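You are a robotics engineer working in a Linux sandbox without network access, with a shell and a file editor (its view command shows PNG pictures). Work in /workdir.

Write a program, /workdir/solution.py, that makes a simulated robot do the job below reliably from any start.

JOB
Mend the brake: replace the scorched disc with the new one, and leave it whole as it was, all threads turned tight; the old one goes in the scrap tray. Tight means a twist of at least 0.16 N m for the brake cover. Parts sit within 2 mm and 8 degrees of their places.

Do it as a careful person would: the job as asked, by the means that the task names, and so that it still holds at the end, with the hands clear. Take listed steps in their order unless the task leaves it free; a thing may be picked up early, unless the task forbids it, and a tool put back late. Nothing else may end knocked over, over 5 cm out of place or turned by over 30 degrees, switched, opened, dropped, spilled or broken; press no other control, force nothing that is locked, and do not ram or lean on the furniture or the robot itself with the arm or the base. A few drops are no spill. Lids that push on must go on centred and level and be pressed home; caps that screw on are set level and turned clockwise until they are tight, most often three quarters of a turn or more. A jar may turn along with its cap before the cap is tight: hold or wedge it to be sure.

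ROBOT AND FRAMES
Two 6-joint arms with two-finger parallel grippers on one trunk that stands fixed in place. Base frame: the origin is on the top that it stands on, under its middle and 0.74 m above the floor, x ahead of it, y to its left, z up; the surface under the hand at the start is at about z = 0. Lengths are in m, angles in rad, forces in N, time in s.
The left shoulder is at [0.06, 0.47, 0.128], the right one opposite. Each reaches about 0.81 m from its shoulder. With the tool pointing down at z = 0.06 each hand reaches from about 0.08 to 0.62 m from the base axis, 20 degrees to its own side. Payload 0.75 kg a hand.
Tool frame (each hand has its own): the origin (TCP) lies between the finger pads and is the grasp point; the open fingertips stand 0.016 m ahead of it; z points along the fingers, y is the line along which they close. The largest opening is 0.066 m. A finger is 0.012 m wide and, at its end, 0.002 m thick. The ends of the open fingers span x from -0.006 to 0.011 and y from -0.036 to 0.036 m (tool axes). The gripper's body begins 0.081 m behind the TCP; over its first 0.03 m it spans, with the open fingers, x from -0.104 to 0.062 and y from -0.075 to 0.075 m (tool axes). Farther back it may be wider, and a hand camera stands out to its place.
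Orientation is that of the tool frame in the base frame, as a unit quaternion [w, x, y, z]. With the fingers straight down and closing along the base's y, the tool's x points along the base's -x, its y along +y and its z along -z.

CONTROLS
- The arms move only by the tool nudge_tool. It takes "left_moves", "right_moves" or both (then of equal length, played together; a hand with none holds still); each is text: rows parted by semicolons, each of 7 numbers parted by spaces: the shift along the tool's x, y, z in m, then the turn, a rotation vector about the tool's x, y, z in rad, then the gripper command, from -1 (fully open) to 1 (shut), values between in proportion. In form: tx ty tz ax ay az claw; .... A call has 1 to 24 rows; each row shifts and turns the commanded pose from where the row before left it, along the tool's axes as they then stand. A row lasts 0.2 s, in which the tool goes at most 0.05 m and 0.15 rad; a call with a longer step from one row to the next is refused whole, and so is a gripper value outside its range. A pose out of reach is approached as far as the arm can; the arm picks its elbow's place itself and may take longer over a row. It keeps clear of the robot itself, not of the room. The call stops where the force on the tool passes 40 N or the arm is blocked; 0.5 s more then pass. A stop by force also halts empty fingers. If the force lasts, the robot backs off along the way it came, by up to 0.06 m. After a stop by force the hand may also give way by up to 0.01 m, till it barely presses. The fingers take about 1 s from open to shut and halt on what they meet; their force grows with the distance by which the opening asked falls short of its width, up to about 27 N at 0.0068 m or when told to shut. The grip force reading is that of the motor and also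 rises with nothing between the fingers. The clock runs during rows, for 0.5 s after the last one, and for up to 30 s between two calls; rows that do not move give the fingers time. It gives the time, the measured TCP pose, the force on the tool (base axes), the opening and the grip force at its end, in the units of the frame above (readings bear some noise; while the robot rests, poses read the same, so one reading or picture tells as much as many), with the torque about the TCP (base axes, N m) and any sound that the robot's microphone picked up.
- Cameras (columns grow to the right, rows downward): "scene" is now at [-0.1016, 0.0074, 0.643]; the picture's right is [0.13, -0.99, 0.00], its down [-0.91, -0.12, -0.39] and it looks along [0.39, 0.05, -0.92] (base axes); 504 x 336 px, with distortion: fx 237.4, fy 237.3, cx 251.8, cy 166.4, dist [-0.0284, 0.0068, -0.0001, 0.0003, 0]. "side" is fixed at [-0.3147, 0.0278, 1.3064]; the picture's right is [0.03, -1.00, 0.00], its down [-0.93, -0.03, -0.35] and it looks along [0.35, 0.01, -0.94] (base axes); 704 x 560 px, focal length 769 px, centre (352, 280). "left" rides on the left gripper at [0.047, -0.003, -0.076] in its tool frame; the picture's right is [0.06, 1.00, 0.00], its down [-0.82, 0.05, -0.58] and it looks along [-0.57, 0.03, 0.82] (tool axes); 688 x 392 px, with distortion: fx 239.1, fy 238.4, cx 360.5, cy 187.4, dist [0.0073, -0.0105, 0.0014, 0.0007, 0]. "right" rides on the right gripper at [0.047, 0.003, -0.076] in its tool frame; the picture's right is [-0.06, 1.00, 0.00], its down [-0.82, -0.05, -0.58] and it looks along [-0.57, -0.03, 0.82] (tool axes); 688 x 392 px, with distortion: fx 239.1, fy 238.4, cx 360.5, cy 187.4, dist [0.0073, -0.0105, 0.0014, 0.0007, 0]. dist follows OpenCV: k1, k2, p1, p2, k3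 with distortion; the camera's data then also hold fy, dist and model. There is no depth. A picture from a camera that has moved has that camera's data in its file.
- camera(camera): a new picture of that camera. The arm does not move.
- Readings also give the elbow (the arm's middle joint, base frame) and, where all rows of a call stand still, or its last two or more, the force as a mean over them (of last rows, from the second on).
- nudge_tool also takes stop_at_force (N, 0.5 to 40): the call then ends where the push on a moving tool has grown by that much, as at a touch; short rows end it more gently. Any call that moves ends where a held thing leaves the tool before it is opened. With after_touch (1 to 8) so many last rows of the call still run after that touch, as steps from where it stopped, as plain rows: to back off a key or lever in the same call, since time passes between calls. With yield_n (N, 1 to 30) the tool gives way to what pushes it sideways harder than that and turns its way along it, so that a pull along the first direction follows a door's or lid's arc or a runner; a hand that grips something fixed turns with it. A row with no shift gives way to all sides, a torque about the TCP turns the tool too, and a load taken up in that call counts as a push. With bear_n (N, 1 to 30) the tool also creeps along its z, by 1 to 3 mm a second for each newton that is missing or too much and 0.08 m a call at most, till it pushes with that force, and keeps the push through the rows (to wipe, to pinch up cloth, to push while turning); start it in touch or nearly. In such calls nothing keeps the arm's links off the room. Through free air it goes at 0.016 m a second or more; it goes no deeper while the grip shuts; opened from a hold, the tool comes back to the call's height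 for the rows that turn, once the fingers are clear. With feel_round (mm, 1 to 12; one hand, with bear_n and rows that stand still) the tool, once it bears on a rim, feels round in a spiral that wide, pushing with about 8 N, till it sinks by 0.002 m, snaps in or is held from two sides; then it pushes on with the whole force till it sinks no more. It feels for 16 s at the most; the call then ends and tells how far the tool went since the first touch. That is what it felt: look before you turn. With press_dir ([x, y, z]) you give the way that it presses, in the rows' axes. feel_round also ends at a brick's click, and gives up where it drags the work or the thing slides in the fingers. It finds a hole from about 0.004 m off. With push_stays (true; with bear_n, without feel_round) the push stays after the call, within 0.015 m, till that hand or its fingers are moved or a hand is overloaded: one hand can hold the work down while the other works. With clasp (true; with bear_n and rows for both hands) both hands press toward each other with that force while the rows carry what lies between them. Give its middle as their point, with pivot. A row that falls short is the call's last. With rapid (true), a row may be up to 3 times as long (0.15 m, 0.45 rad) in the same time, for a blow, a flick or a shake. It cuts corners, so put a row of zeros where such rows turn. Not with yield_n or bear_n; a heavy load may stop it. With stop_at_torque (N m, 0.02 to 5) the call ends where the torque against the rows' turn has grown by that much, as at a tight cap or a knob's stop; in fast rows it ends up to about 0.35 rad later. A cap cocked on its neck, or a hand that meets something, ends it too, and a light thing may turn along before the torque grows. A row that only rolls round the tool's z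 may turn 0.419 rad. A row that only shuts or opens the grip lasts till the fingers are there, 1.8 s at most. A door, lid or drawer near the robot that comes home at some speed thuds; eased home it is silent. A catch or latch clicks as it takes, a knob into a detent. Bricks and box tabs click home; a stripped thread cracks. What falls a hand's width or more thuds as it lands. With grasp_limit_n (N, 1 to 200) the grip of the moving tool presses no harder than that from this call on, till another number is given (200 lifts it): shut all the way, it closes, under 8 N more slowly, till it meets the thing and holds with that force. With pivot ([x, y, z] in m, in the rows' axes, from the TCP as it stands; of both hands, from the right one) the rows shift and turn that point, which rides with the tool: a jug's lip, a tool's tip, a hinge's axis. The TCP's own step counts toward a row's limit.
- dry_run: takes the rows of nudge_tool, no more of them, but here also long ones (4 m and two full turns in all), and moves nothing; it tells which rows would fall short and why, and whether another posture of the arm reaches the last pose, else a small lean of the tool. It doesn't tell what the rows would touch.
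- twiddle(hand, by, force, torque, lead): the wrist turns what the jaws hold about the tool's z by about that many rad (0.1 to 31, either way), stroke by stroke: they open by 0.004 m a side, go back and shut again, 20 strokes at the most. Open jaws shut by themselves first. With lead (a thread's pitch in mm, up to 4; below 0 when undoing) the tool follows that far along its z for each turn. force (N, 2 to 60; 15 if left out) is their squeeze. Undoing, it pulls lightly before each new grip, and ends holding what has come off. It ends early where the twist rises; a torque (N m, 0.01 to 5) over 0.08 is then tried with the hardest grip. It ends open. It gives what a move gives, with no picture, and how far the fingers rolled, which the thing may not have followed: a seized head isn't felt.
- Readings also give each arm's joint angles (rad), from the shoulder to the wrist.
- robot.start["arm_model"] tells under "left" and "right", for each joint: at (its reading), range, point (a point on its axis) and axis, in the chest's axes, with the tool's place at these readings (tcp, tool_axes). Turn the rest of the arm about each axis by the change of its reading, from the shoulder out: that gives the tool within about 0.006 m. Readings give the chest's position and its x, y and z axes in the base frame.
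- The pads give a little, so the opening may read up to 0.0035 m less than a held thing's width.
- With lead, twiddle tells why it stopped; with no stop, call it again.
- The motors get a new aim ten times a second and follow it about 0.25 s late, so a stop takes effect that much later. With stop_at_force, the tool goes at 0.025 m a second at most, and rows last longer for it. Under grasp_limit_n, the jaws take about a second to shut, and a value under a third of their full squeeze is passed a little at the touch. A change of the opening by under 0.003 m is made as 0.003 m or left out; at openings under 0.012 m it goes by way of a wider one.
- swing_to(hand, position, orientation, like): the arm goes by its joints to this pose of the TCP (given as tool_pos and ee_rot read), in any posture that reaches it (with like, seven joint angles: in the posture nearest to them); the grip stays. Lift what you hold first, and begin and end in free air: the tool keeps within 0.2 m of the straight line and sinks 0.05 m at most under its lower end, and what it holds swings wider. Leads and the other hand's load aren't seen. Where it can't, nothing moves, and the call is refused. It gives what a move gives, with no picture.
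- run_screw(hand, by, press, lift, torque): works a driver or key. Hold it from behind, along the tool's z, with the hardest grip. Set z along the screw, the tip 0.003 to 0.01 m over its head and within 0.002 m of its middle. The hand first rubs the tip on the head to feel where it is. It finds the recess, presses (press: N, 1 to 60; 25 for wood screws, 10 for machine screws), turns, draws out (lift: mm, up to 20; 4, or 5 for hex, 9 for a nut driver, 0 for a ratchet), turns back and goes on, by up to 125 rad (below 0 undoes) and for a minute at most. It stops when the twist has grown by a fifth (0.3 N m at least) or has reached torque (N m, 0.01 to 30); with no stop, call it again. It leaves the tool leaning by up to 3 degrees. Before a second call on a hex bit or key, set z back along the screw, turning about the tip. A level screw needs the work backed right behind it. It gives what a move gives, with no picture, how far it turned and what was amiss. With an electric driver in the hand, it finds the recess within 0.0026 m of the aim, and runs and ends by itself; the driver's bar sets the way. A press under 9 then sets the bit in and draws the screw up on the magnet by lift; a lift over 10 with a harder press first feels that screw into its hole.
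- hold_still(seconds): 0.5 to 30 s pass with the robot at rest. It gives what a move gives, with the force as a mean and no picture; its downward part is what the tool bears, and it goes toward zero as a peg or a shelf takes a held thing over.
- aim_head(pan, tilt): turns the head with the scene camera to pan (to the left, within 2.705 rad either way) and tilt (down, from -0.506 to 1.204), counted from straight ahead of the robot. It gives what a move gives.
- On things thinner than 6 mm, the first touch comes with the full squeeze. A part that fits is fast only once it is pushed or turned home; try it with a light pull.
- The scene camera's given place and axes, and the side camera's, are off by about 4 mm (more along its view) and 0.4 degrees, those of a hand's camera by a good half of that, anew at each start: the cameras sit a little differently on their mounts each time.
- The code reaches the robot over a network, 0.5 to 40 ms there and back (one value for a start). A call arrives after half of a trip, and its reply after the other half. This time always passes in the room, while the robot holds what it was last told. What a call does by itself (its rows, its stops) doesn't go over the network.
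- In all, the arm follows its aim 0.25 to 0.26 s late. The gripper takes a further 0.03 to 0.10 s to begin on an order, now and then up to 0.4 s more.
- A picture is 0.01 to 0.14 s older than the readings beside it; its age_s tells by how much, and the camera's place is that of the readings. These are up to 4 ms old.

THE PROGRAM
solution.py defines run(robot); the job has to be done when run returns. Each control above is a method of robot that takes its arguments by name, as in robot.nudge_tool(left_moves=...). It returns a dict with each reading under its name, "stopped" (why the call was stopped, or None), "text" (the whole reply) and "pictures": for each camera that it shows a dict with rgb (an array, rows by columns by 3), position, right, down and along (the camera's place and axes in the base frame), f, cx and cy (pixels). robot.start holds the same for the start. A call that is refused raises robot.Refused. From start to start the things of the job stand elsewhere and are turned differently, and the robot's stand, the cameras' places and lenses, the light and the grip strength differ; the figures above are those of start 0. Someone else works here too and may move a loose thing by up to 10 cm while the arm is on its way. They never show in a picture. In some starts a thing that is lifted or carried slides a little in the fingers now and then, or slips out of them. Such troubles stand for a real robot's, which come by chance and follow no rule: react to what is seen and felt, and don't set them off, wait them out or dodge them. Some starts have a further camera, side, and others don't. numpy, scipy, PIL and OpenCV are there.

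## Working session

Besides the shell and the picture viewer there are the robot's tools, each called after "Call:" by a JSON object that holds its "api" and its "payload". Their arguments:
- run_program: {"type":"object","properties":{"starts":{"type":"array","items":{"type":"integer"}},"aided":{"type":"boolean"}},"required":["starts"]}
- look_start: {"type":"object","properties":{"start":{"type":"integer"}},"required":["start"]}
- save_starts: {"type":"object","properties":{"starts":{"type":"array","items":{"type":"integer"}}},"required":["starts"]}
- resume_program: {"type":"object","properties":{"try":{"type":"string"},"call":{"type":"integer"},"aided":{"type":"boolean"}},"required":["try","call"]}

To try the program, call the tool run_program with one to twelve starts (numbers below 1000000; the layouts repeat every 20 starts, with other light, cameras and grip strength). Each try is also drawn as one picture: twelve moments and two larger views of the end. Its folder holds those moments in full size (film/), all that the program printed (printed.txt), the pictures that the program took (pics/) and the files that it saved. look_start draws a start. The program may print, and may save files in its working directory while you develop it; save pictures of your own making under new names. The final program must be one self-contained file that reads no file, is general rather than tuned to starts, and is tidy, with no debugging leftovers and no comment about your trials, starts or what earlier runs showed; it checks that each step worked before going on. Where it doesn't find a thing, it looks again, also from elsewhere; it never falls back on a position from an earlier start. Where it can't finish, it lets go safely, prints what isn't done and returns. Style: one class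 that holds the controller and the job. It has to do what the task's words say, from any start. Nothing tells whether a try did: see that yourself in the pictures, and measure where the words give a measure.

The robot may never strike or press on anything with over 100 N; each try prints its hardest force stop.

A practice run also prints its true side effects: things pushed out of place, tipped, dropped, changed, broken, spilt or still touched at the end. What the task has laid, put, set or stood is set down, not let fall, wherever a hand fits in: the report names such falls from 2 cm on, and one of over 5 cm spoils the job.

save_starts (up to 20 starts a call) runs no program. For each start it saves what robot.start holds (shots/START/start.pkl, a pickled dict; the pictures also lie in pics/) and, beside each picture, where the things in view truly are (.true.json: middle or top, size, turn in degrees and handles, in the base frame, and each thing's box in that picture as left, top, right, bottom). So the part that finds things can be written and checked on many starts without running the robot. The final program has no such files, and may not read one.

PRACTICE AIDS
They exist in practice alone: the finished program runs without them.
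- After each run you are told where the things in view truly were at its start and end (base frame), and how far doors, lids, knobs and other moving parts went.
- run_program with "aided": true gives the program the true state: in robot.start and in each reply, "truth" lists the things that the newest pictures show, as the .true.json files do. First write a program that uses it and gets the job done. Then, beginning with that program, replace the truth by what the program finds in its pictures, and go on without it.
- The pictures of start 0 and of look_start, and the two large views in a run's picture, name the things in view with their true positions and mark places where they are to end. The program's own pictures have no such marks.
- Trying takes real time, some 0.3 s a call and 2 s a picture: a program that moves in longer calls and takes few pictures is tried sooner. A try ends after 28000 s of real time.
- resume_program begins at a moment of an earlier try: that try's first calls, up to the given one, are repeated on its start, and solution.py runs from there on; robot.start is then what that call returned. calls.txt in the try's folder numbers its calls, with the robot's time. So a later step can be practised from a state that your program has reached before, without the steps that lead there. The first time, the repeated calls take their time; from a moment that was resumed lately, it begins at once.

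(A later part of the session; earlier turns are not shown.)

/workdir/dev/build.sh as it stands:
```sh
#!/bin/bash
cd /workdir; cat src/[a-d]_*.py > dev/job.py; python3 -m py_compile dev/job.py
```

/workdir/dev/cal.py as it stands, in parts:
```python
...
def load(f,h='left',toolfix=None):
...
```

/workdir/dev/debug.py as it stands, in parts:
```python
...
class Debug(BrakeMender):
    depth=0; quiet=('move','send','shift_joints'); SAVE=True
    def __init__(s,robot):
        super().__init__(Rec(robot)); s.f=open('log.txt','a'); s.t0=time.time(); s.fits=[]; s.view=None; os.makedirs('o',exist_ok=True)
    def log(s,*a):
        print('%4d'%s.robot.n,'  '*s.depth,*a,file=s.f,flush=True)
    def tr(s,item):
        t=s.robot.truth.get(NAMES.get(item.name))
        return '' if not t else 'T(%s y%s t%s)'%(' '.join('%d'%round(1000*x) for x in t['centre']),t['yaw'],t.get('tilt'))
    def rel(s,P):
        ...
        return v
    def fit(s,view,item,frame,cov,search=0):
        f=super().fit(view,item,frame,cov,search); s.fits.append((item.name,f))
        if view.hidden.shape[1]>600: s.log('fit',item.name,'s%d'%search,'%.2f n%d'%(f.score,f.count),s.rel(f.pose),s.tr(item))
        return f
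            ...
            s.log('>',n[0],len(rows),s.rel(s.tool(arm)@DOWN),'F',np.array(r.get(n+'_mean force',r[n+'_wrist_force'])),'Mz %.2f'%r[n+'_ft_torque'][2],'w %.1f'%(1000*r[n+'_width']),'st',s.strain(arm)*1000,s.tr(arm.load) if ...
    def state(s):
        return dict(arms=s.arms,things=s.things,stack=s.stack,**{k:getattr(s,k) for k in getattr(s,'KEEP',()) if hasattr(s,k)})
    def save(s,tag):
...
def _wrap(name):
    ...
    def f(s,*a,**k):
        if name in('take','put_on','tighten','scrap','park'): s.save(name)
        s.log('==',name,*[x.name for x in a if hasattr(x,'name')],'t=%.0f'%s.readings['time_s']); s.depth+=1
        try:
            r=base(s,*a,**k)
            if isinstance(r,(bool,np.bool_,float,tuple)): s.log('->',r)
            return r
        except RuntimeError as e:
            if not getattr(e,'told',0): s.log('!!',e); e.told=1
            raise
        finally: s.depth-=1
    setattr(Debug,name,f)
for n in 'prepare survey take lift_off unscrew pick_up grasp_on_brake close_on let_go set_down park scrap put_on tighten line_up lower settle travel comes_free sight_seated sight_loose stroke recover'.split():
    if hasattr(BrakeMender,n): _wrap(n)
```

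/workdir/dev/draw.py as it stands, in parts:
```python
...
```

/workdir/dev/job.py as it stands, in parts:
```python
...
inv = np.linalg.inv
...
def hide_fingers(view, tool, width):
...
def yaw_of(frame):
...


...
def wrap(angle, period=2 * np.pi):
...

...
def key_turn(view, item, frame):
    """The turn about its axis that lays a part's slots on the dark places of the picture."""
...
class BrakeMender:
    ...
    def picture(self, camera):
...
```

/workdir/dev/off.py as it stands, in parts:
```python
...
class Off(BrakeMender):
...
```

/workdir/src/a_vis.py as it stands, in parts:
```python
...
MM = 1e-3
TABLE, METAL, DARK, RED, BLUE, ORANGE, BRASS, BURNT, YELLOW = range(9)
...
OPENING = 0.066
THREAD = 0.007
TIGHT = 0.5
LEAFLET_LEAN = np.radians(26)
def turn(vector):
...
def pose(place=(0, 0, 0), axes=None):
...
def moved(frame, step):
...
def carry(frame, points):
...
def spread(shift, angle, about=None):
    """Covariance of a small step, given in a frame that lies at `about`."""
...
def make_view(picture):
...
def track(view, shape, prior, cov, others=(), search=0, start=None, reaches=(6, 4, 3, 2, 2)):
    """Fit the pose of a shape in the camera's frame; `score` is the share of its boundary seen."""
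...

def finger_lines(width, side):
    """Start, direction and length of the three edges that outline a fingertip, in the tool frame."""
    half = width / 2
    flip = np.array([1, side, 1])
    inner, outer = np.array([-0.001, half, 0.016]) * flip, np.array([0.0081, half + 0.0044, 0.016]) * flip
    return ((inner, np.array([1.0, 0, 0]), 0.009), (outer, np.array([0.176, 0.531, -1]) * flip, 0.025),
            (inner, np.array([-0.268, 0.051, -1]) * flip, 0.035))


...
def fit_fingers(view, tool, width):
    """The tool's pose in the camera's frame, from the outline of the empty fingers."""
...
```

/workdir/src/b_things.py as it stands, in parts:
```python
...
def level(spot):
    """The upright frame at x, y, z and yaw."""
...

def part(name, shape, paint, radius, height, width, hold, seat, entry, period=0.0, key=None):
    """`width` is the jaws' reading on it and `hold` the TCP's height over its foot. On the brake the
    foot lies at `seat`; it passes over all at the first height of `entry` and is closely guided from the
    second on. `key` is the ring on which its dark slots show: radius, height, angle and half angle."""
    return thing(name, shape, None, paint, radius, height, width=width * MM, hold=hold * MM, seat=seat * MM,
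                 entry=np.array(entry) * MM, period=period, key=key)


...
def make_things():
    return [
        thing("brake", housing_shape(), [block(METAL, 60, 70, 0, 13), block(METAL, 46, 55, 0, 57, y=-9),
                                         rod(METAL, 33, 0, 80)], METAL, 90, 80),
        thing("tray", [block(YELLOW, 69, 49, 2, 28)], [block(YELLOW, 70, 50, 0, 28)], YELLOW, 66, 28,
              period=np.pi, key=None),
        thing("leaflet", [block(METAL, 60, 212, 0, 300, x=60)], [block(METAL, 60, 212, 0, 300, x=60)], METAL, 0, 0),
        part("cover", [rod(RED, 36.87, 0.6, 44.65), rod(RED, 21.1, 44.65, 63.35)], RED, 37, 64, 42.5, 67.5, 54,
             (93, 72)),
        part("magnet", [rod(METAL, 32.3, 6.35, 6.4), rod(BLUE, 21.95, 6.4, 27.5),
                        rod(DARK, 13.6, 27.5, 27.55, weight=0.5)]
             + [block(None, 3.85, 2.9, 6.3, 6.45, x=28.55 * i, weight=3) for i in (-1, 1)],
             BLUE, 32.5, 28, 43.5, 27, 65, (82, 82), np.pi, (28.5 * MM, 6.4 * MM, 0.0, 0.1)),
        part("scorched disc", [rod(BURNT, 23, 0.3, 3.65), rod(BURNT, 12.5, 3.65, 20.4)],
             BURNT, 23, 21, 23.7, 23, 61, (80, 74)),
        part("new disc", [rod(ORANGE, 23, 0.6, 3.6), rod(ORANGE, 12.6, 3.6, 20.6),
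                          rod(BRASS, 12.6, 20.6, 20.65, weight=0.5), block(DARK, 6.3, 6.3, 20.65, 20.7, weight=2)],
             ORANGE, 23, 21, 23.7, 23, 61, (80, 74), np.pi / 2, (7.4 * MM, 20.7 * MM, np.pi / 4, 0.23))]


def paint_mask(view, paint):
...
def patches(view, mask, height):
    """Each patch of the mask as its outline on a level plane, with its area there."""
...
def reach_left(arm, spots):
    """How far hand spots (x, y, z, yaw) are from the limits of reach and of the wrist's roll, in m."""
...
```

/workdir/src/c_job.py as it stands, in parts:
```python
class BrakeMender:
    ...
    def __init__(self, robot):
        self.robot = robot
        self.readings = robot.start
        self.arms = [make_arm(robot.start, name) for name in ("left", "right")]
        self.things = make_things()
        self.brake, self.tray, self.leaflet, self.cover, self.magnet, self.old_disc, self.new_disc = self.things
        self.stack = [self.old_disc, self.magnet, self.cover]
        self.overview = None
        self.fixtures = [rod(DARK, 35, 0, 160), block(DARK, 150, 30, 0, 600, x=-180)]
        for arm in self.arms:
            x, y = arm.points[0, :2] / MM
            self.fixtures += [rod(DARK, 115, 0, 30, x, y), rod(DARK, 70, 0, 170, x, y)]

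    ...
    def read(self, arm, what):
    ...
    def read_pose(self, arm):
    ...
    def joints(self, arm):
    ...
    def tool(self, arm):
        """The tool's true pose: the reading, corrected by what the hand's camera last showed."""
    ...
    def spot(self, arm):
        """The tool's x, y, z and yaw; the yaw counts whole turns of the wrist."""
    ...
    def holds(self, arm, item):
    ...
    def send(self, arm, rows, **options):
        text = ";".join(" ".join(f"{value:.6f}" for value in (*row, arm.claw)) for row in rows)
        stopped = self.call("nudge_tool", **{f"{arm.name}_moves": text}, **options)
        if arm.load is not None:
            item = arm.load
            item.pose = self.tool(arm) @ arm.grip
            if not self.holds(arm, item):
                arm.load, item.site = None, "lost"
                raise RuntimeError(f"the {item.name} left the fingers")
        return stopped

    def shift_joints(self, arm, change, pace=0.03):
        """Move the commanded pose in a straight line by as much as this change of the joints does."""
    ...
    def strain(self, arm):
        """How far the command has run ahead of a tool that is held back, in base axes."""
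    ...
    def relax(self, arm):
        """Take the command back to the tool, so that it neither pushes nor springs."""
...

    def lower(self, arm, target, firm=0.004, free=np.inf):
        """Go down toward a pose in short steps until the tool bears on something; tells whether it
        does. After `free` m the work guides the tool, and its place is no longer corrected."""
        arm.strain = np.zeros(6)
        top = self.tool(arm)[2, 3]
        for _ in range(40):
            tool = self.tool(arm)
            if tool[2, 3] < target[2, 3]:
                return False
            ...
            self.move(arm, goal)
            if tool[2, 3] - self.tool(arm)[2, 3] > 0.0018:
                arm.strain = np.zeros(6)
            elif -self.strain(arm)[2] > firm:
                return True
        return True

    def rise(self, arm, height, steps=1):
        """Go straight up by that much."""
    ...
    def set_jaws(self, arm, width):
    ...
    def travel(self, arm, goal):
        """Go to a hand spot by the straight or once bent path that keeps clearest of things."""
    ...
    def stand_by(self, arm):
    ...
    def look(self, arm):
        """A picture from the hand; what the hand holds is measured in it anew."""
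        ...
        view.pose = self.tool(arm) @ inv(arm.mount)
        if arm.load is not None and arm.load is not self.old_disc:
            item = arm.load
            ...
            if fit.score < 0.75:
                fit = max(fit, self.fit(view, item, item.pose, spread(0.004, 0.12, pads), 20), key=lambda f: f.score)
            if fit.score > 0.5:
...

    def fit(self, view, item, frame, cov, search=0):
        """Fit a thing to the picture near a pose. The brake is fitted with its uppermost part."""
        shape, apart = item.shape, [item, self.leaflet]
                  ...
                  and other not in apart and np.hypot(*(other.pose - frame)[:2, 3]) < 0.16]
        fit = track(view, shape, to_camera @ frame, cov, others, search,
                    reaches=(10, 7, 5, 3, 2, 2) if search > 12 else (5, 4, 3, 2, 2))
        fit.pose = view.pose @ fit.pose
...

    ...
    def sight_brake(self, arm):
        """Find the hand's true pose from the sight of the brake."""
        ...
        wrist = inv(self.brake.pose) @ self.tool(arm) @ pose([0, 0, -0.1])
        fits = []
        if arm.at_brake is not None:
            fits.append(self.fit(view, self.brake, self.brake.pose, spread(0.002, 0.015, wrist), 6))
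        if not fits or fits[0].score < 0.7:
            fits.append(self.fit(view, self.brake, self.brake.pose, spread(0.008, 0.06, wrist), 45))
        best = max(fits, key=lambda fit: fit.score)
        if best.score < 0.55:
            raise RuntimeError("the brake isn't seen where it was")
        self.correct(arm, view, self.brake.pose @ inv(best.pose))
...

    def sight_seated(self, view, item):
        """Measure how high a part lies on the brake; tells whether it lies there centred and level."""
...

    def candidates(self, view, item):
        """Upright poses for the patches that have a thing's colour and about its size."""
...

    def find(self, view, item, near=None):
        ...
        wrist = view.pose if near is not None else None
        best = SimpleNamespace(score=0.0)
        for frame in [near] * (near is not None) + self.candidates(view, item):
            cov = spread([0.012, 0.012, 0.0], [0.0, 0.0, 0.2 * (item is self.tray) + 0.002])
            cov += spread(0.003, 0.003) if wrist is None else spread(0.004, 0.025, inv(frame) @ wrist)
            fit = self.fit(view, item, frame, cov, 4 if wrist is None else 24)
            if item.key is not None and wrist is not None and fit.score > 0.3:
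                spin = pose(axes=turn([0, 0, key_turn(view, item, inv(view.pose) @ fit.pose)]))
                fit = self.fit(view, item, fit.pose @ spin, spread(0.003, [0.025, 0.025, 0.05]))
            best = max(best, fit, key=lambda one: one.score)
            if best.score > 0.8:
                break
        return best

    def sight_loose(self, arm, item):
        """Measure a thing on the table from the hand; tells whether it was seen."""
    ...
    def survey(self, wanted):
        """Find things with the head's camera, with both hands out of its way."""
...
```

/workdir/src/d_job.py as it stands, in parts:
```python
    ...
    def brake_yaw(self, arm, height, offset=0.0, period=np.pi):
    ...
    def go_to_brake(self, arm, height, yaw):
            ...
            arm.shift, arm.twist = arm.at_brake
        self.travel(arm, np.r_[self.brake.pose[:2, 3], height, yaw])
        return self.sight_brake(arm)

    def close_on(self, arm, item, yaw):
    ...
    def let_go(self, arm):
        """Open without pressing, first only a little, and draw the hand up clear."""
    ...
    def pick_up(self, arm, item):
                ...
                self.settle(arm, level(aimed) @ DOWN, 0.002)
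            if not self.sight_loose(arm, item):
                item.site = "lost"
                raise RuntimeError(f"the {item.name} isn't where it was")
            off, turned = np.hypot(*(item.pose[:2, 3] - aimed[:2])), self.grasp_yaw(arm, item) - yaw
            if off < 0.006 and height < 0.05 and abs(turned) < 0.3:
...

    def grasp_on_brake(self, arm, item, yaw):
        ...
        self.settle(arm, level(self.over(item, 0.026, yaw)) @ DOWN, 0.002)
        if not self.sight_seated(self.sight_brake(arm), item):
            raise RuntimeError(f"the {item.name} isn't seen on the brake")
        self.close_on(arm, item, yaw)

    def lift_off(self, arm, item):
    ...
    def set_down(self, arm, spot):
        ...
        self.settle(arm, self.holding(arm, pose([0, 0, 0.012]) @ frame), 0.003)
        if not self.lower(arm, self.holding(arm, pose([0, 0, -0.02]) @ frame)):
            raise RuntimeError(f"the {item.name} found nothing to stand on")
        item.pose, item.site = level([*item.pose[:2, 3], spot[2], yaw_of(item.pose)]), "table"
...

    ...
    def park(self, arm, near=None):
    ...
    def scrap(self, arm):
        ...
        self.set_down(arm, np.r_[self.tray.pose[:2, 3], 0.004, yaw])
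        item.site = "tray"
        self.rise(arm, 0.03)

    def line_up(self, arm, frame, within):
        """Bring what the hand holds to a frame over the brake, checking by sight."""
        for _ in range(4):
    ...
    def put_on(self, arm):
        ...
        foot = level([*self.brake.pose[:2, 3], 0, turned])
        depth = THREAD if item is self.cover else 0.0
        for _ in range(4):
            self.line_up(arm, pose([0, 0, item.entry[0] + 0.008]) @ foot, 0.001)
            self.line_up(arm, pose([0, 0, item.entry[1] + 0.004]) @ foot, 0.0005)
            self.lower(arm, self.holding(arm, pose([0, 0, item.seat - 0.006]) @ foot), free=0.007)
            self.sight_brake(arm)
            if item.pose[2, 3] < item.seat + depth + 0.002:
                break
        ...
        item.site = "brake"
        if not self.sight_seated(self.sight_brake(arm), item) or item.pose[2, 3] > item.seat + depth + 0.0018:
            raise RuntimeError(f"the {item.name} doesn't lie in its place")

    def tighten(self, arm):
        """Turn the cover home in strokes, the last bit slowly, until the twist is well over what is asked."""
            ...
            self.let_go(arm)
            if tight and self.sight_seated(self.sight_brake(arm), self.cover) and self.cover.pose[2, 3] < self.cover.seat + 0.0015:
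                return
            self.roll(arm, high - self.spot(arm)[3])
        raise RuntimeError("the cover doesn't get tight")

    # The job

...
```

View /workdir/v/a.png

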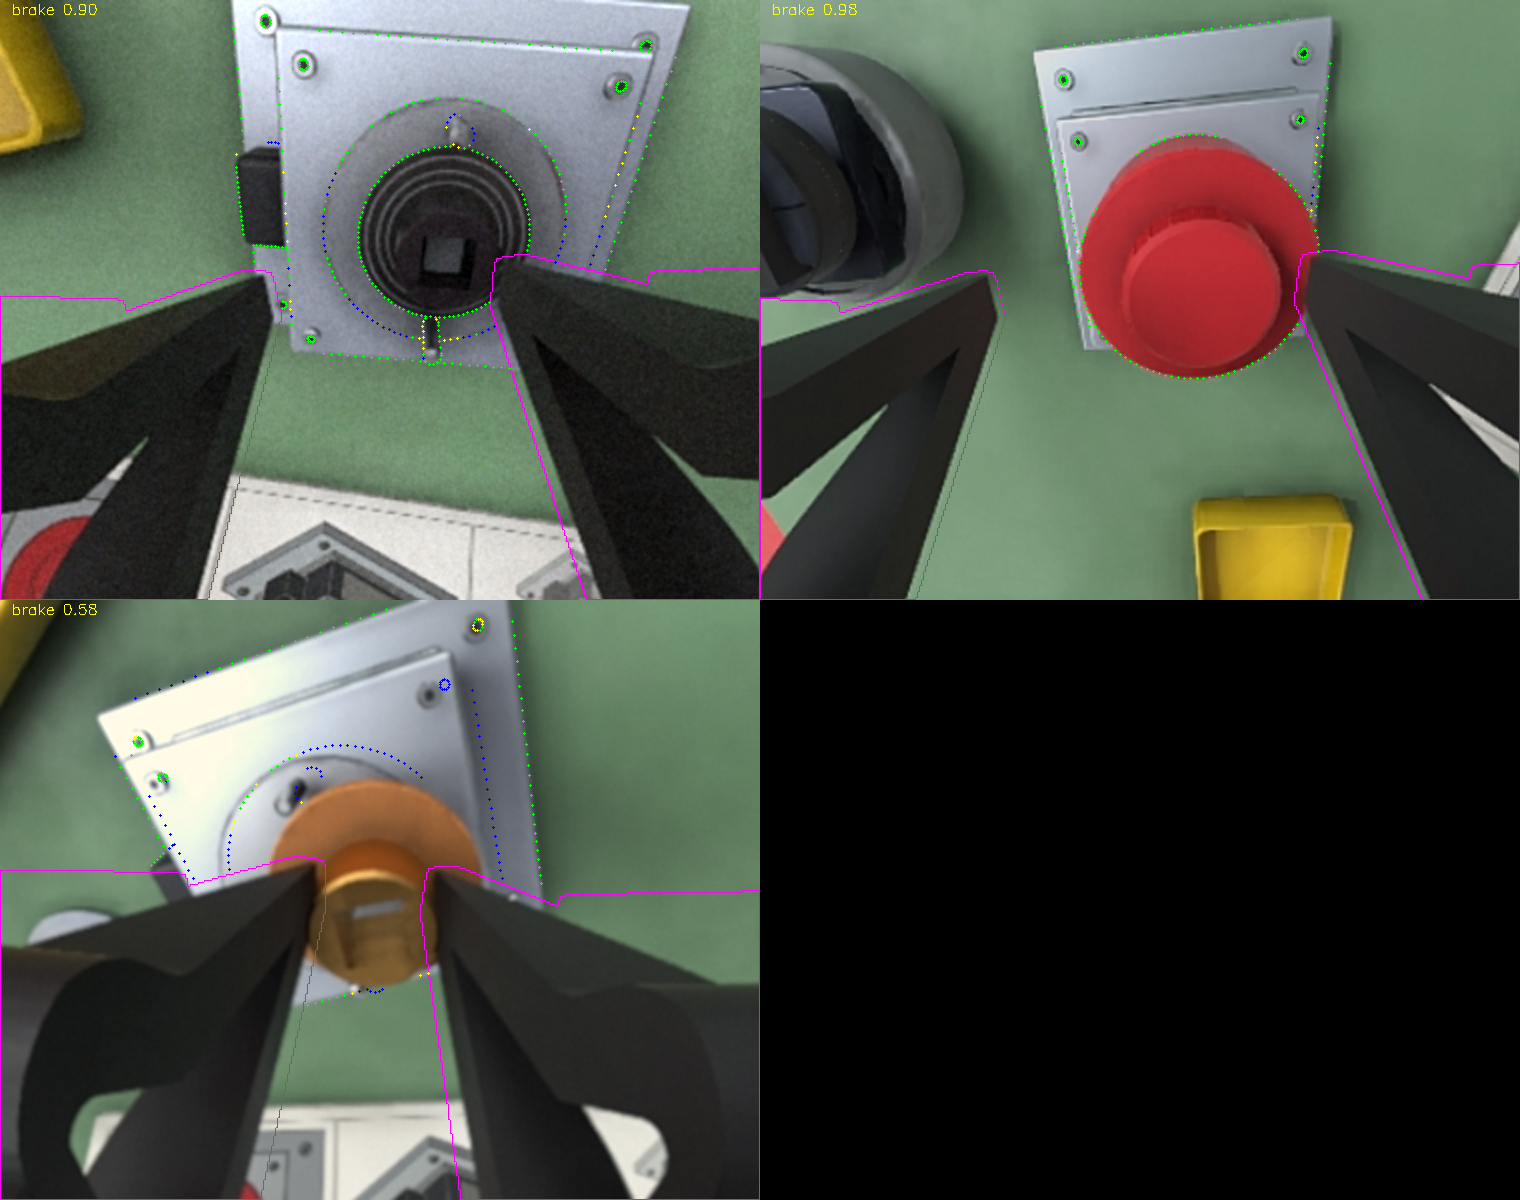

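```bash
cd /workdir; python3 - <<'E'
import re
p='src/c_job.py'; s=open(p).read()
s=s.replace('''    def fit(self, view, item, frame, cov, search=0):
''','''    def fit(self, view, item, frame, cov, search=0, start=None):
''')
s=s.replace('''        fit = track(view, shape, to_camera @ frame, cov, others, search,
                    reaches''','''        fit = track(view, shape, to_camera @ frame, cov, others, search, to_camera @ (frame if start is None else start),
                    reaches''')
s=s.replace('''        fits = []
        if arm.at_brake is not None:
            fits.append(self.fit(view, self.brake, self.brake.pose, spread(0.002, 0.015, wrist), 6))
        if not fits or fits[0].score < 0.7:
            fits.append(self.fit(view, self.brake, self.brake.pose, spread(0.008, 0.06, wrist), 45))
        best = max(fits, key=lambda fit: fit.score)
        if best.score < 0.55:
''','''        best = SimpleNamespace(score=0.0)
        if arm.at_brake is not None:
            best = self.fit(view, self.brake, self.brake.pose, spread(0.002, 0.015, wrist), 6)
        draws = np.random.default_rng(0).multivariate_normal(
            np.zeros(6), spread([0, 0, 0.004], [0.035, 0.035, 0.06], pose([0, 0, 0.055])), 30)
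        for count, draw in enumerate(draws):
            if best.score > 0.8 - 0.004 * count:
                break
            near = count % 3 == 2
            start = moved(best.pose if near else self.brake.pose, draw * min(count, 1))
            fit = self.fit(view, self.brake, self.brake.pose, spread(0.008, 0.06, wrist), 14 if near else 54, start)
            best = max(fit, best, key=score_of)
        if best.score < 0.6:
''')
s=s.replace("key=lambda f: f.score","key=score_of").replace("key=lambda one: one.score","key=score_of")
open(p,'w').write(s)
p='src/a_vis.py'; s=open(p).read()
s=s.replace('''def finger_lines(''','''def score_of(fit):
    return fit.score


def finger_lines(''')
open(p,'w').write(s)
E
sed -i 's/def fit(s,view,item,frame,cov,search=0):/def fit(s,view,item,frame,cov,search=0,start=None):/; s/f=super().fit(view,item,frame,cov,search);/f=super().fit(view,item,frame,cov,search,start);/' dev/debug.py
cat > dev/t_wide.py <<'E'
from off import *
import re
rng=np.random.default_rng(int(sys.argv[1]))
def firsts():
    out=[]
    for f in sorted(glob.glob('/workdir/runs/01[45]_*/log.txt')):
        for l in open(f):
            if 'fit brake s45' in l: out.append(f[:-7]+'o/%04d.pkl'%int(l.split()[0]))
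    return out
for p in firsts()[int(sys.argv[1])::2]:
    res=[]; ref=None
    for k in range(5):
        s=Off(p); arm=s.arm; arm.at_brake=None
        if k and ref is not None:
            arm.shift=ref[0]+rng.normal(0,1,3)*[0.009,0.009,0.003]; arm.twist=turn(rng.normal(0,0.045,3))@ref[1]
            if arm.load: arm.load.pose=s.tool(arm)@arm.grip
        try: s.sight_brake(arm); ok=1
        except RuntimeError: ok=0
        fs=[f.score for n,f in s.fits if n=='brake']
        if k==0 and ok: ref=(arm.shift,arm.twist)
        res.append('%d:%.2f%s'%(len(fs),max(fs),'' if ref is None else '(%.1f)'%(1000*np.linalg.norm(arm.shift-ref[0]))))
    print(p[14:],*res,flush=True)
E
dev/build.sh; cd dev; export OMP_NUM_THREADS=1; python3 t_wide.py 0 > /tmp/w0 & python3 t_wide.py 1 > /tmp/w1; wait; cat /tmp/w0 /tmp/w1
```

```text
014_start0/o/0010.pkl 1:0.96(0.0) 1:0.96(0.1) 1:0.96(0.1) 1:0.96(0.2) 1:0.96(0.1)
015_start1/o/0010.pkl 1:0.94(0.0) 1:0.94(0.1) 1:0.94(0.1) 1:0.94(0.2) 2:0.94(0.2)
015_start10/o/0009.pkl 1:0.88(0.0) 1:0.81(4.5) 1:0.89(0.7) 1:0.89(0.3) 10:0.76(7.8)
015_start10/o/0190.pkl 1:0.86(0.0) 2:0.85(0.3) 21:0.86(0.5) 2:0.86(0.4) 9:0.85(0.5)
015_start12/o/0010.pkl 1:0.96(0.0) 1:0.96(0.1) 1:0.96(0.0) 1:0.96(0.1) 1:0.96(0.3)
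015_start3/o/0010.pkl 1:0.94(0.0) 1:0.94(0.2) 1:0.95(0.3) 1:0.93(0.1) 1:0.95(0.2)
015_start4/o/0009.pkl 1:0.98(0.0) 1:0.98(0.1) 1:0.98(0.2) 2:0.98(0.6) 1:0.98(0.1)
015_start5/o/0009.pkl 3:0.98(0.0) 1:0.98(0.1) 1:0.98(0.2) 1:0.98(0.1) 1:0.98(0.3)
015_start7/o/0010.pkl 1:0.92(0.0) 1:0.92(0.1) 1:0.92(0.3) 1:0.92(0.1) 1:0.92(0.2)
015_start8/o/0010.pkl 1:0.92(0.0) 30:0.62(10.6) 1:0.92(0.0) 1:0.92(0.1) 30:0.43(16.4)
015_start9/o/0010.pkl 1:0.93(0.0) 1:0.94(0.6) 1:0.93(0.3) 1:0.93(0.4) 1:0.94(0.3)
014_start0/o/0141.pkl 1:0.92(0.0) 1:0.91(0.1) 1:0.91(0.1) 1:0.92(0.1) 1:0.92(0.0)
015_start1/o/0129.pkl 1:0.86(0.0) 3:0.86(0.4) 30:0.63(3.0) 1:0.86(0.3) 1:0.86(0.0)
015_start10/o/0187.pkl 9:0.80(0.0) 1:0.80(0.7) 2:0.80(0.3) 1:0.82(0.6) 1:0.81(0.3)
015_start11/o/0010.pkl 1:0.95(0.0) 1:0.95(0.2) 1:0.95(0.2) 1:0.95(0.0) 3:0.95(0.0)
015_start2/o/0010.pkl 1:0.88(0.0) 1:0.88(0.1) 1:0.89(0.2) 1:0.88(0.1) 1:0.89(0.1)
015_start3/o/0135.pkl 3:0.90(0.0) 30:0.65(3.5) 1:0.90(0.0) 1:0.90(0.1) 1:0.90(0.2)
015_start4/o/0177.pkl 1:0.88(0.0) 1:0.88(0.1) 2:0.88(0.0) 1:0.88(0.1) 1:0.88(0.1)
015_start6/o/0010.pkl 1:0.83(0.0) 1:0.83(0.1) 1:0.83(0.5) 3:0.83(0.5) 1:0.83(0.1)
015_start7/o/0139.pkl 1:0.90(0.0) 1:0.90(0.2) 1:0.90(0.1) 1:0.90(0.2) 1:0.90(0.0)
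015_start8/o/0133.pkl 1:0.90(0.0) 1:0.91(0.1) 1:0.91(0.3) 1:0.91(0.3) 1:0.91(0.1)
015_start9/o/0137.pkl 1:0.91(0.0) 1:0.91(0.4) 1:0.91(0.1) 1:0.91(0.1) 1:0.91(0.1)
```

```bash
cd /workdir; cat > dev/t_hand.py <<'E'
from off import *
import re
def pics():
    out=[]
    for f in sorted(glob.glob('/workdir/runs/01[45]_*/log.txt')):
        for l in open(f):
            m=re.match(r' *(\d+) +err .* load',l)
            if m: out.append(f[:-7]+'o/%04d.pkl'%int(m.group(1)))
    return out
for p in pics():
    s=Off(p); arm=s.arm; it=arm.load
    if it is None or not it.key: continue
    view=s.picture(arm.name); hide_fingers(view, arm.mount, s.read(arm, "width")); view.pose = s.tool(arm) @ inv(arm.mount)
    pads = pose([0, 0, it.hold - 0.008])
    res=[]
    for a in (-20,-15,-10,-5,0,5,10,15,20):
        fr=it.pose@pose(axes=turn([0,0,np.radians(a)]))
        f=s.fit(view,it,fr,spread(0.001,[0.015,0.015,0.03],pads))
        res.append('%3.0f:%.2f'%(np.degrees(wrap(yaw_of(f.pose)-yaw_of(it.pose))),f.score))
    k=key_turn(view,it,inv(view.pose)@it.pose)
    print(p[14:],it.name[:3],*res,'key %.0f'%np.degrees(k),flush=True)
E
cd dev; python3 t_hand.py
```

```text
014_start0/o/0189.pkl new -20:0.56 -15:0.58 -10:0.63  -4:0.74  -0:0.75   4:0.70  10:0.60  15:0.59  20:0.55 key 1
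014_start0/o/0192.pkl new -20:0.65 -15:0.65 -10:0.72  -4:0.83  -0:0.81   4:0.82  10:0.69  15:0.66  20:0.62 key 1
014_start0/o/0202.pkl new -20:0.66 -15:0.70  -9:0.73  -4:0.83   0:0.92   4:0.91   9:0.77  15:0.69  20:0.64 key 1
014_start0/o/0210.pkl new -20:0.61 -15:0.62  -9:0.69  -4:0.83   0:0.91   4:0.86   9:0.70  15:0.66  20:0.63 key 1
014_start0/o/0231.pkl mag -20:0.69 -15:0.70 -11:0.75  -6:0.74   0:0.81   6:0.73  10:0.68  15:0.67  20:0.68 key 1
014_start0/o/0235.pkl mag -20:0.70 -15:0.69 -11:0.73  -6:0.73  -0:0.87   5:0.72  11:0.72  15:0.69  20:0.69 key 2
014_start0/o/0241.pkl mag -20:0.69 -15:0.69 -11:0.76  -6:0.72  -0:0.87   6:0.72  11:0.73  15:0.69  20:0.70 key 1
014_start0/o/0249.pkl mag -20:0.63 -15:0.68  -9:0.77  -4:0.76  -0:0.87   5:0.74  11:0.77  15:0.70  20:0.69 key 3
015_start1/o/0174.pkl new -20:0.57 -15:0.62 -10:0.68  -5:0.69  -1:0.65   5:0.60  10:0.59  15:0.59  20:0.56 key -1
015_start1/o/0177.pkl new -20:0.57 -15:0.60 -10:0.63  -4:0.66   0:0.69   4:0.67  10:0.57  15:0.59  20:0.54 key 2
015_start1/o/0184.pkl new -20:0.67 -15:0.65  -9:0.76  -4:0.88  -0:0.89   4:0.88   9:0.71  15:0.67  20:0.62 key -1
015_start1/o/0191.pkl new -20:0.63 -15:0.67  -9:0.68  -4:0.90  -0:0.89   4:0.90   9:0.71  15:0.65  20:0.62 key 0
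015_start1/o/0211.pkl mag -20:0.70 -15:0.67  -9:0.76  -8:0.80   0:0.68   5:0.68  10:0.66  15:0.66  20:0.66 key -6
015_start1/o/0216.pkl mag -19:0.74 -15:0.70  -8:0.84  -8:0.85  -1:0.71   5:0.70  10:0.69  15:0.70  20:0.70 key -8
015_start1/o/0218.pkl mag -21:0.73 -15:0.70 -11:0.83  -5:0.69   0:0.74   5:0.68  10:0.70  15:0.69  20:0.69 key -13
015_start1/o/0222.pkl mag -21:0.73 -15:0.70 -11:0.85  -5:0.71   0:0.74   5:0.70  10:0.70  15:0.70  20:0.70 key -12
015_start1/o/0226.pkl mag -21:0.74 -12:0.87 -12:0.87  -5:0.70  -1:0.75   5:0.69  10:0.69  15:0.70  20:0.69 key -13
015_start1/o/0230.pkl mag -21:0.73 -12:0.86 -12:0.87  -5:0.70  -1:0.72   5:0.69  10:0.68  15:0.68  20:0.68 key -12
015_start1/o/0234.pkl mag -20:0.68 -15:0.69 -11:0.83  -5:0.69   0:0.74   5:0.69  10:0.70  15:0.69  20:0.69 key -10
015_start1/o/0237.pkl mag -21:0.72 -12:0.84 -11:0.84  -5:0.68  -0:0.73   5:0.68  10:0.68  15:0.68  20:0.68 key -11
015_start1/o/0242.pkl mag -22:0.73 -12:0.85 -12:0.85  -5:0.68  -1:0.71   5:0.67  10:0.67  15:0.68  20:0.68 key -13
015_start1/o/0256.pkl mag -20:0.68 -12:0.86 -12:0.86  -5:0.70  -0:0.73   5:0.68  10:0.68  15:0.68  20:0.68 key -11
015_start1/o/0267.pkl mag -22:0.73 -12:0.85 -11:0.86  -5:0.69  -0:0.72   5:0.68  10:0.68  15:0.68  20:0.68 key -11
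015_start1/o/0272.pkl mag -20:0.69 -12:0.84 -12:0.84  -5:0.67  -0:0.73   5:0.69  10:0.68  15:0.67  20:0.68 key -12
015_start1/o/0277.pkl mag -21:0.71 -12:0.85 -12:0.85  -5:0.68  -0:0.70   5:0.68  10:0.68  15:0.67  20:0.68 key -12
015_start1/o/0288.pkl mag -22:0.70 -12:0.84 -11:0.84  -5:0.69   0:0.73   5:0.68  10:0.68  15:0.67  20:0.69 key -12
015_start1/o/0292.pkl mag -22:0.73 -12:0.87 -12:0.87  -5:0.68  -0:0.75   5:0.69  10:0.68  15:0.68  20:0.69 key -12
015_start10/o/0187.pkl new -20:0.51 -15:0.51 -10:0.53  -5:0.55   0:0.56   5:0.60  10:0.57  15:0.52  20:0.52 key -2
015_start10/o/0190.pkl new -20:0.53 -15:0.55 -10:0.56  -5:0.59  -0:0.59   5:0.60  10:0.57  15:0.55  20:0.52 key -1
015_start10/o/0193.pkl new -20:0.52 -15:0.54 -10:0.56  -5:0.59   0:0.59   5:0.61  10:0.59  15:0.53  20:0.53 key -2
015_start10/o/0204.pkl new -20:0.56 -15:0.61 -10:0.64  -4:0.76   0:0.82   4:0.83  10:0.67  15:0.61  20:0.54 key 1
015_start10/o/0207.pkl new -20:0.55 -15:0.54  -9:0.63  -4:0.79  -0:0.80   4:0.79   9:0.62  15:0.57  20:0.51 key 0
015_start10/o/0216.pkl new -20:0.54 -15:0.54  -9:0.60  -4:0.79   0:0.81   4:0.78   9:0.62  15:0.56  20:0.53 key 0
015_start10/o/0245.pkl mag -20:0.64 -15:0.64 -11:0.67  -6:0.67  -0:0.79   5:0.66  11:0.67  15:0.63  20:0.64 key 0
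015_start10/o/0251.pkl mag -20:0.63 -15:0.62 -11:0.67  -4:0.64   0:0.79   5:0.61  11:0.65  15:0.61  20:0.62 key -1
015_start10/o/0254.pkl mag -20:0.65 -15:0.65 -11:0.69  -4:0.66   0:0.82   5:0.65  11:0.68  15:0.63  20:0.64 key 0
015_start10/o/0262.pkl mag -20:0.63 -15:0.66 -11:0.73  -5:0.73  -0:0.82   5:0.72  11:0.72  15:0.64  20:0.61 key -7
015_start4/o/0177.pkl new -20:0.61 -15:0.61 -10:0.65  -5:0.65   0:0.67   5:0.68  10:0.65  15:0.61  20:0.60 key 5
015_start4/o/0180.pkl new -20:0.60 -15:0.63 -10:0.69  -5:0.72  -0:0.74   5:0.70  10:0.64  15:0.59  20:0.60 key 0
015_start4/o/0182.pkl new -20:0.64 -15:0.68  -9:0.72  -4:0.86   0:0.92   4:0.81   9:0.72  15:0.69  20:0.66 key 1
015_start4/o/0190.pkl new -20:0.62 -15:0.67  -9:0.72  -4:0.84  -0:0.91   4:0.82   9:0.72  15:0.65  20:0.63 key 0
015_start4/o/0218.pkl mag -20:0.68 -15:0.69 -10:0.69  -5:0.71   0:0.86   5:0.70  10:0.70  15:0.68  20:0.70 key 1
015_start4/o/0223.pkl mag -20:0.70 -15:0.71 -11:0.73  -4:0.73   0:0.88   7:0.76  11:0.74  15:0.70  20:0.70 key -1
015_start4/o/0232.pkl mag -20:0.69 -15:0.71 -11:0.74  -5:0.76   0:0.90   5:0.72  11:0.71  15:0.69  20:0.71 key 1
015_start4/o/0240.pkl mag -20:0.68 -13:0.73 -10:0.76  -4:0.78  -0:0.88   5:0.75  11:0.76  14:0.70  20:0.67 key -8
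015_start8/o/0183.pkl new -20:0.53 -15:0.55 -10:0.59  -5:0.64  -0:0.65   5:0.59  10:0.57  15:0.56  20:0.54 key -4
015_start8/o/0189.pkl new -20:0.57 -15:0.59 -10:0.63  -5:0.68   0:0.73   5:0.70  10:0.63  15:0.59  20:0.57 key 4
015_start8/o/0191.pkl new -20:0.63 -15:0.68 -10:0.76  -4:0.88   0:0.92   4:0.91   9:0.72  15:0.67  20:0.66 key 1
015_start8/o/0199.pkl new -20:0.64 -15:0.68 -10:0.74  -4:0.84   0:0.91   4:0.90   9:0.76  15:0.68  20:0.63 key 1
015_start8/o/0227.pkl mag -20:0.63 -15:0.63 -11:0.68  -5:0.64  -0:0.81   6:0.65  11:0.67  15:0.64  20:0.64 key 0
015_start8/o/0231.pkl mag -20:0.67 -15:0.68 -10:0.69  -5:0.68   0:0.83   4:0.70   9:0.70  15:0.68  20:0.67 key 0
015_start8/o/0235.pkl mag -20:0.68 -15:0.67 -11:0.71  -4:0.69   0:0.85   4:0.70  10:0.73  15:0.66  20:0.69 key 0
015_start8/o/0243.pkl mag -20:0.62 -13:0.63 -11:0.71  -4:0.76   0:0.86   5:0.71  11:0.70  15:0.61  20:0.61 key -7
015_start9/o/0182.pkl new -20:0.52 -15:0.56 -10:0.56  -5:0.58  -0:0.60   5:0.65  10:0.59  15:0.60  20:0.57 key -2
015_start9/o/0188.pkl new -20:0.53 -15:0.54 -10:0.53  -4:0.61  -0:0.60   5:0.63  10:0.60  15:0.57  20:0.57 key -2
015_start9/o/0190.pkl new -20:0.56 -15:0.59  -9:0.64  -4:0.88  -0:0.87   4:0.85   9:0.68  15:0.60  20:0.57 key 0
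015_start9/o/0198.pkl new -20:0.58 -15:0.64  -9:0.68  -4:0.88  -0:0.88   4:0.84   9:0.64  15:0.62  20:0.58 key -1
015_start9/o/0220.pkl mag -20:0.65 -15:0.64 -11:0.69  -5:0.70   0:0.81   5:0.68  11:0.70  15:0.66  20:0.65 key 1
015_start9/o/0227.pkl mag -20:0.65 -15:0.65 -11:0.68  -5:0.65   0:0.81   5:0.65  11:0.67  15:0.64  20:0.64 key 1
015_start9/o/0233.pkl mag -20:0.66 -15:0.65 -11:0.68  -6:0.69  -0:0.82   5:0.68  11:0.70  15:0.65  20:0.64 key 0
015_start9/o/0240.pkl mag -20:0.59 -14:0.60 -11:0.65  -5:0.66  -0:0.81   4:0.71  11:0.70  14:0.63  20:0.62 key -7
```

```bash
cd /workdir; python3 - <<'E'
p='src/c_job.py'; s=open(p).read()
old=s[s.index('        if arm.load is not None and arm.load is not self.old_disc:'):s.index('    def fit(self')]
new='''        if arm.load not in (None, self.old_disc):
            self.measure_load(arm, view)
        return view

    def measure_load(self, arm, view):
        """Fit the held part, which may have slid or turned in the fingers."""
        item = arm.load
        pads = pose([0, 0, item.hold - 0.008])
        best = self.fit(view, item, item.pose, spread(0.001, 0.015, pads))
        if best.score < 0.9:
            loose = self.fit(view, item, item.pose, spread(0.004, [0.12, 0.12, 0.01], pads), 20)
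            best = loose if loose.score > best.score + 0.02 else best
            frame, least = best.pose, best.score + 0.04
            for spin in np.radians(np.arange(-30, 31, 5)) if item.period else ():
                fit = self.fit(view, item, frame @ level([0, 0, 0, spin]), spread(0.001, [0.015, 0.015, 0.03], pads))
                best = fit if fit.score > max(least, best.score) else best
        if best.score > 0.5:
            item.pose, arm.grip = best.pose, inv(self.tool(arm)) @ best.pose

'''
s=s.replace(old,new)
s=s.replace('''    def lower(self, arm, target, firm=0.004, free=np.inf):
        """Go down toward a pose in short steps until the tool bears on something; tells whether it
        does. After `free` m the work guides the tool, and its place is no longer corrected."""''','''    def lower(self, arm, target, press, free=np.inf):
        """Go down toward a pose in short steps until the tool bears on something, with `press` N at
        most; tells whether it does. After `free` m the work guides the tool, which is no longer steered."""''')
s=s.replace('''            if tool[2, 3] - self.tool(arm)[2, 3] > 0.0018:
                arm.strain = np.zeros(6)
            elif -self.strain(arm)[2] > firm:
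                return True
''','''            sinks = tool[2, 3] - self.tool(arm)[2, 3] > 0.0018
            if sinks:
                arm.strain = np.zeros(6)
            if self.read(arm, "wrist_force")[2] > press + 4 * sinks or self.strain(arm)[2] < -0.004:
                return True
''')
s=s.replace("14 if near else 54, start)","14 if near else 54 + count, start)")
open(p,'w').write(s)

p='src/d_job.py'; s=open(p).read()
s=s.replace('''        self.travel(arm, np.r_[self.brake.pose[:2, 3], height, yaw])
        return self.sight_brake(arm)
''','''        for back in (0.0, 0.02, 0.04):
            self.travel(arm, np.r_[self.brake.pose[:2, 3] + back * np.array([np.cos(yaw), np.sin(yaw)]), height + back, yaw])
            try:
                return self.sight_brake(arm)
            except RuntimeError:
                if back > 0.03:
                    raise
''')
s=s.replace('''        if not self.holds(arm, item):
            raise RuntimeError(f"the fingers missed the {item.name}")
''','''        if not self.holds(arm, item):
            self.set_jaws(arm, item.width + 0.024)
            raise RuntimeError(f"the fingers missed the {item.name}")
''')
s=s.replace("@ frame)):\n            raise RuntimeError(f\"the {item.name} found","@ frame), 8):\n            raise RuntimeError(f\"the {item.name} found")
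s=s.replace("item.seat - 0.006]) @ foot), free=0.007)","item.seat - 0.006]) @ foot), 12, 0.007)")
s=s.replace('''        if not self.sight_seated(self.sight_brake(arm), item):
            raise RuntimeError(f"the {item.name} isn't seen on the brake")
''','''        if not self.sight_seated(self.sight_brake(arm), item):
            self.lose(item)
            raise RuntimeError(f"the {item.name} isn't seen on the brake")
''')
s=s.replace('''item.seat + depth + 0.0018:
            raise''','''item.seat + depth + 0.0018:
            self.lose(item)
            raise''')
s=s.replace('''                item.site = "lost"
                raise RuntimeError(f"the {item.name} isn't where''','''                self.lose(item)
                raise RuntimeError(f"the {item.name} isn't where''')
s=s.replace('''        if not self.sight_loose(arm, item):
            item.site = "lost"

''','''        if not self.sight_loose(arm, item):
            self.lose(item)

''')
s=s.replace('''        item.site = "tray"
        self.rise(arm, 0.03)
''','''        self.rise(arm, 0.03)
        if not self.sight_scrap(self.look(arm)):
            self.lose(item)
''')
s=s.replace('''self.cover.seat + 0.0015:
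                return
''','''self.cover.seat + 0.0015:
                self.tight = True
                return
''')
s=s[:s.index('    # The job')]+'''    # Finding lost parts

    def lose(self, item):
        item.site = "lost"
        if item in self.stack:
            self.stack.remove(item)

    def seek_on_brake(self, arm, item):
        """Look whether a lost part lies in its place on the brake."""
        self.go_to_brake(arm, item.entry[0] + item.hold + 0.03, self.brake_yaw(arm, item.seat + item.hold))
        view = self.sight_brake(arm)
        last, item.pose = item.pose, self.brake.pose @ pose([0, 0, item.seat + item.slack / 2])
        if self.sight_seated(view, item) and item.pose[2, 3] < item.seat + item.slack:
            self.stack.append(item)
            item.site = "brake"
            return True
        item.pose = last
        return False

    def seek(self, item):
        """Find a lost part: from the hand where it was last, then from the head."""
        arm = self.use(min(self.arms, key=lambda arm: np.linalg.norm(self.spot(arm)[:2] - item.pose[:2, 3])))
        self.set_jaws(arm, OPENING)
        if np.hypot(*(item.pose - self.brake.pose)[:2, 3]) < 0.06 and self.seek_on_brake(arm, item):
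            return
        if item is self.old_disc and self.sight_scrap(self.look(arm)):
            return
        item.pose = level([*item.pose[:2, 3], 0, yaw_of(item.pose)])
        if self.sight_loose(arm, item):
            item.site = "table"
        else:
            self.survey([item])

    # The job

    def prepare(self):
        for arm in self.arms:
            view = make_view(self.robot.start["pictures"][arm.name])
            mount = inv(view.pose) @ self.read_pose(arm)
            first = fit_fingers(view, mount, self.read(arm, "width"))
            self.stand_by(arm)
            second = fit_fingers(self.picture(arm.name), mount, self.read(arm, "width"))
            arm.mount = max(first, second, key=lambda fit: fit[1])[0]
        self.survey([self.leaflet, self.brake, self.tray, self.new_disc])
        for item in self.stack:
            item.pose, item.site = self.brake.pose @ pose([0, 0, item.seat]), "brake"

    def use(self, arm):
        for other in self.arms:
            if other is not arm:
                self.stand_by(other)
        return arm

    def margin(self, arm, *items):
        """How easily the arm reaches all these things, in m."""
        places = np.array([item.pose[:3, 3] + [0, 0, 0.12 if item is self.brake else 0.08] for item in items])
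        off = places - arm.points[1]
        return reach_left(arm, np.c_[places, np.arctan2(off[:, 1], off[:, 0])]).min()

    def bring(self, item, put, goal):
        """Take a part with the arm that is best placed, and put it away. If no arm reaches both the
        part and its goal, it is set down on the way for the other."""
        arm = next((arm for arm in self.arms if arm.load is item), None)
        if arm is None:
            arm = max(self.arms, key=lambda arm: self.margin(arm, item, goal))
            if self.margin(arm, item, goal) < 0:
                arm = max(self.arms, key=lambda arm: self.margin(arm, item))
            (self.lift_off if item in self.stack else self.pick_up)(self.use(arm), item)
        if self.margin(arm, goal) < 0:
            self.park(arm, self.brake.pose[:2, 3] * [0.5, 0])
        else:
            put(arm)

    def step(self):
        """Do what is next to be done; tells whether there was anything."""
        whole = [self.new_disc, self.magnet, self.cover]
        held = [arm.load for arm in self.arms if arm.load is not None]
        lost = [item for item in (*whole, self.old_disc) if item.site == "lost"]
        if lost:
            self.seek(lost[0])
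        elif held or self.stack != whole[:len(self.stack)]:
            item = (held or self.stack)[-1]
            if item is self.old_disc:
                self.bring(item, self.scrap, self.tray)
            else:
                fits = self.stack + [item] == whole[:len(self.stack) + 1]
                self.bring(item, self.put_on if fits else self.park, self.brake)
        elif self.old_disc.site != "tray":
            self.bring(self.old_disc, self.scrap, self.tray)
        elif self.stack != whole:
            self.bring(whole[len(self.stack)], self.put_on, self.brake)
        elif not self.tight:
            self.tighten(self.use(max(self.arms, key=lambda arm: self.margin(arm, self.brake))))
        else:
            return False
        return True

    def recover(self):
        """After a setback, take the hands out of the work."""
        for arm in self.arms:
            if arm.load in self.stack:
                self.let_go(arm)
            elif self.spot(arm)[2] < 0.18:
                self.relax(arm)
                self.rise(arm, 0.03, 2)

    def mend(self):
        setbacks, upset = 0, False
        while setbacks < SETBACKS:
            try:
                if upset:
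                    self.recover()
                    upset = False
                if self.cover.pose is None:
                    self.prepare()
                if not self.step():
                    break
            except (RuntimeError, self.robot.Refused) as trouble:
                print("Setback:", trouble)
                setbacks, upset = setbacks + 1, True
        for arm in self.arms:
            self.stand_by(arm)
'''
s=s.replace('''        depth = THREAD if item is self.cover else 0.0
''','').replace("item.seat + depth + 0.002:","item.seat + item.slack:").replace("item.seat + depth + 0.0018:","item.seat + item.slack:")
open(p,'w').write(s)

p='src/c_job.py'; s=open(p).read()
s=s.replace('''                arm.load, item.site = None, "lost"
''','''                arm.load, arm.play, arm.strain = None, np.zeros(6), np.zeros(6)
                self.lose(item)
''')
s=s.replace('''        self.overview = None
''','''        self.tight = False
        self.overview = None
''')
s=s.replace('''    def candidates(self''','''    def sight_scrap(self, view):
        """Tells whether the scorched disc is seen in the tray."""
        item = self.old_disc
        for hull, area in patches(view, paint_mask(view, BURNT), item.height / 2):
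            place = np.r_[cv2.minAreaRect(hull)[0], 0.004]
            inside = np.all(np.abs(carry(inv(self.tray.pose), place)[:2]) < self.tray.shape[0].half - 0.012)
            if inside and 0.6 < np.sqrt(area / np.pi) / item.radius < 1.6:
                item.pose, item.site = pose(place), "tray"
        return item.site == "tray"

    def candidates(self''')
open(p,'w').write(s)

p='src/b_things.py'; s=open(p).read()
s=s.replace("def part(name, shape, paint, radius, height, width, hold, seat, entry, period=0.0, key=None):","def part(name, shape, paint, radius, height, width, hold, seat, slack, entry, period=0.0, key=None):")
s=s.replace("foot lies at `seat`; it","foot lies at `seat` or up to `slack` higher; it")
s=s.replace("seat=seat * MM,\n","seat=seat * MM,\n                 slack=slack * MM,")
s=s.replace("slack=slack * MM,                 entry","slack=slack * MM, entry")
s=s.replace("67.5, 54,\n","67.5, 54, 9,\n").replace("27, 65, (82","27, 65, 2, (82").replace("23, 61, (80","23, 61, 2, (80")
open(p,'w').write(s)
p='src/a_vis.py'; s=open(p).read()
s=s.replace("THREAD = 0.007\n","SETBACKS = 14\n")
open(p,'w').write(s)

p='dev/debug.py'; s=open(p).read()
s=s.replace("if name in('take','put_on','tighten','scrap','park'): s.save(name)","if name in('step',): s.save(name)")
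s=s.replace("'prepare survey take ","'prepare survey step bring seek seek_on_brake sight_scrap ")
s=s.replace("depth=0;","KEEP=('tight',); depth=0;")
s=s.replace("    def state(s):",'''    def shift_joints(s,arm,change,pace=0.03):
        b=s.joints(arm); p=arm.play.copy()
        super().shift_joints(arm,change,pace)
        print(s.robot.n,arm.name[0],sys._getframe(2).f_code.co_name,*np.round(1000*np.r_[p,change,s.joints(arm)-b],2),file=s.j,flush=True)
    def measure_load(s,arm,view):
        n=len(s.fits); s.mute=True; super().measure_load(arm,view); s.mute=False
        s.log('load',arm.load.name,'%.2f/%.2f'%(s.fits[n][1].score,max(f.score for _,f in s.fits[n:])),s.rel(arm.load.pose),s.tr(arm.load))
    def state(s):''')
s=s.replace("if view.hidden.shape[1]>600: s.log","if view.hidden.shape[1]>600 and not s.mute: s.log").replace("KEEP=(","mute=False; KEEP=(")
s=s.replace("s.f=open('log.txt','a');","s.f=open('log.txt','a'); s.j=open('joints.txt','a');")
open(p,'w').write(s)
E
dev/build.sh; grep -n "def part" -A8 src/b_things.py
```

```text
27:def part(name, shape, paint, radius, height, width, hold, seat, slack, entry, period=0.0, key=None):
28-    """`width` is the jaws' reading on it and `hold` the TCP's height over its foot. On the brake the
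29-    foot lies at `seat` or up to `slack` higher; it passes over all at the first height of `entry` and is closely guided from the
30-    second on. `key` is the ring on which its dark slots show: radius, height, angle and half angle."""
31-    return thing(name, shape, None, paint, radius, height, width=width * MM, hold=hold * MM, seat=seat * MM,
32-                 slack=slack * MM, entry=np.array(entry) * MM, period=period, key=key)
33-
34-
35-def housing_shape():
```

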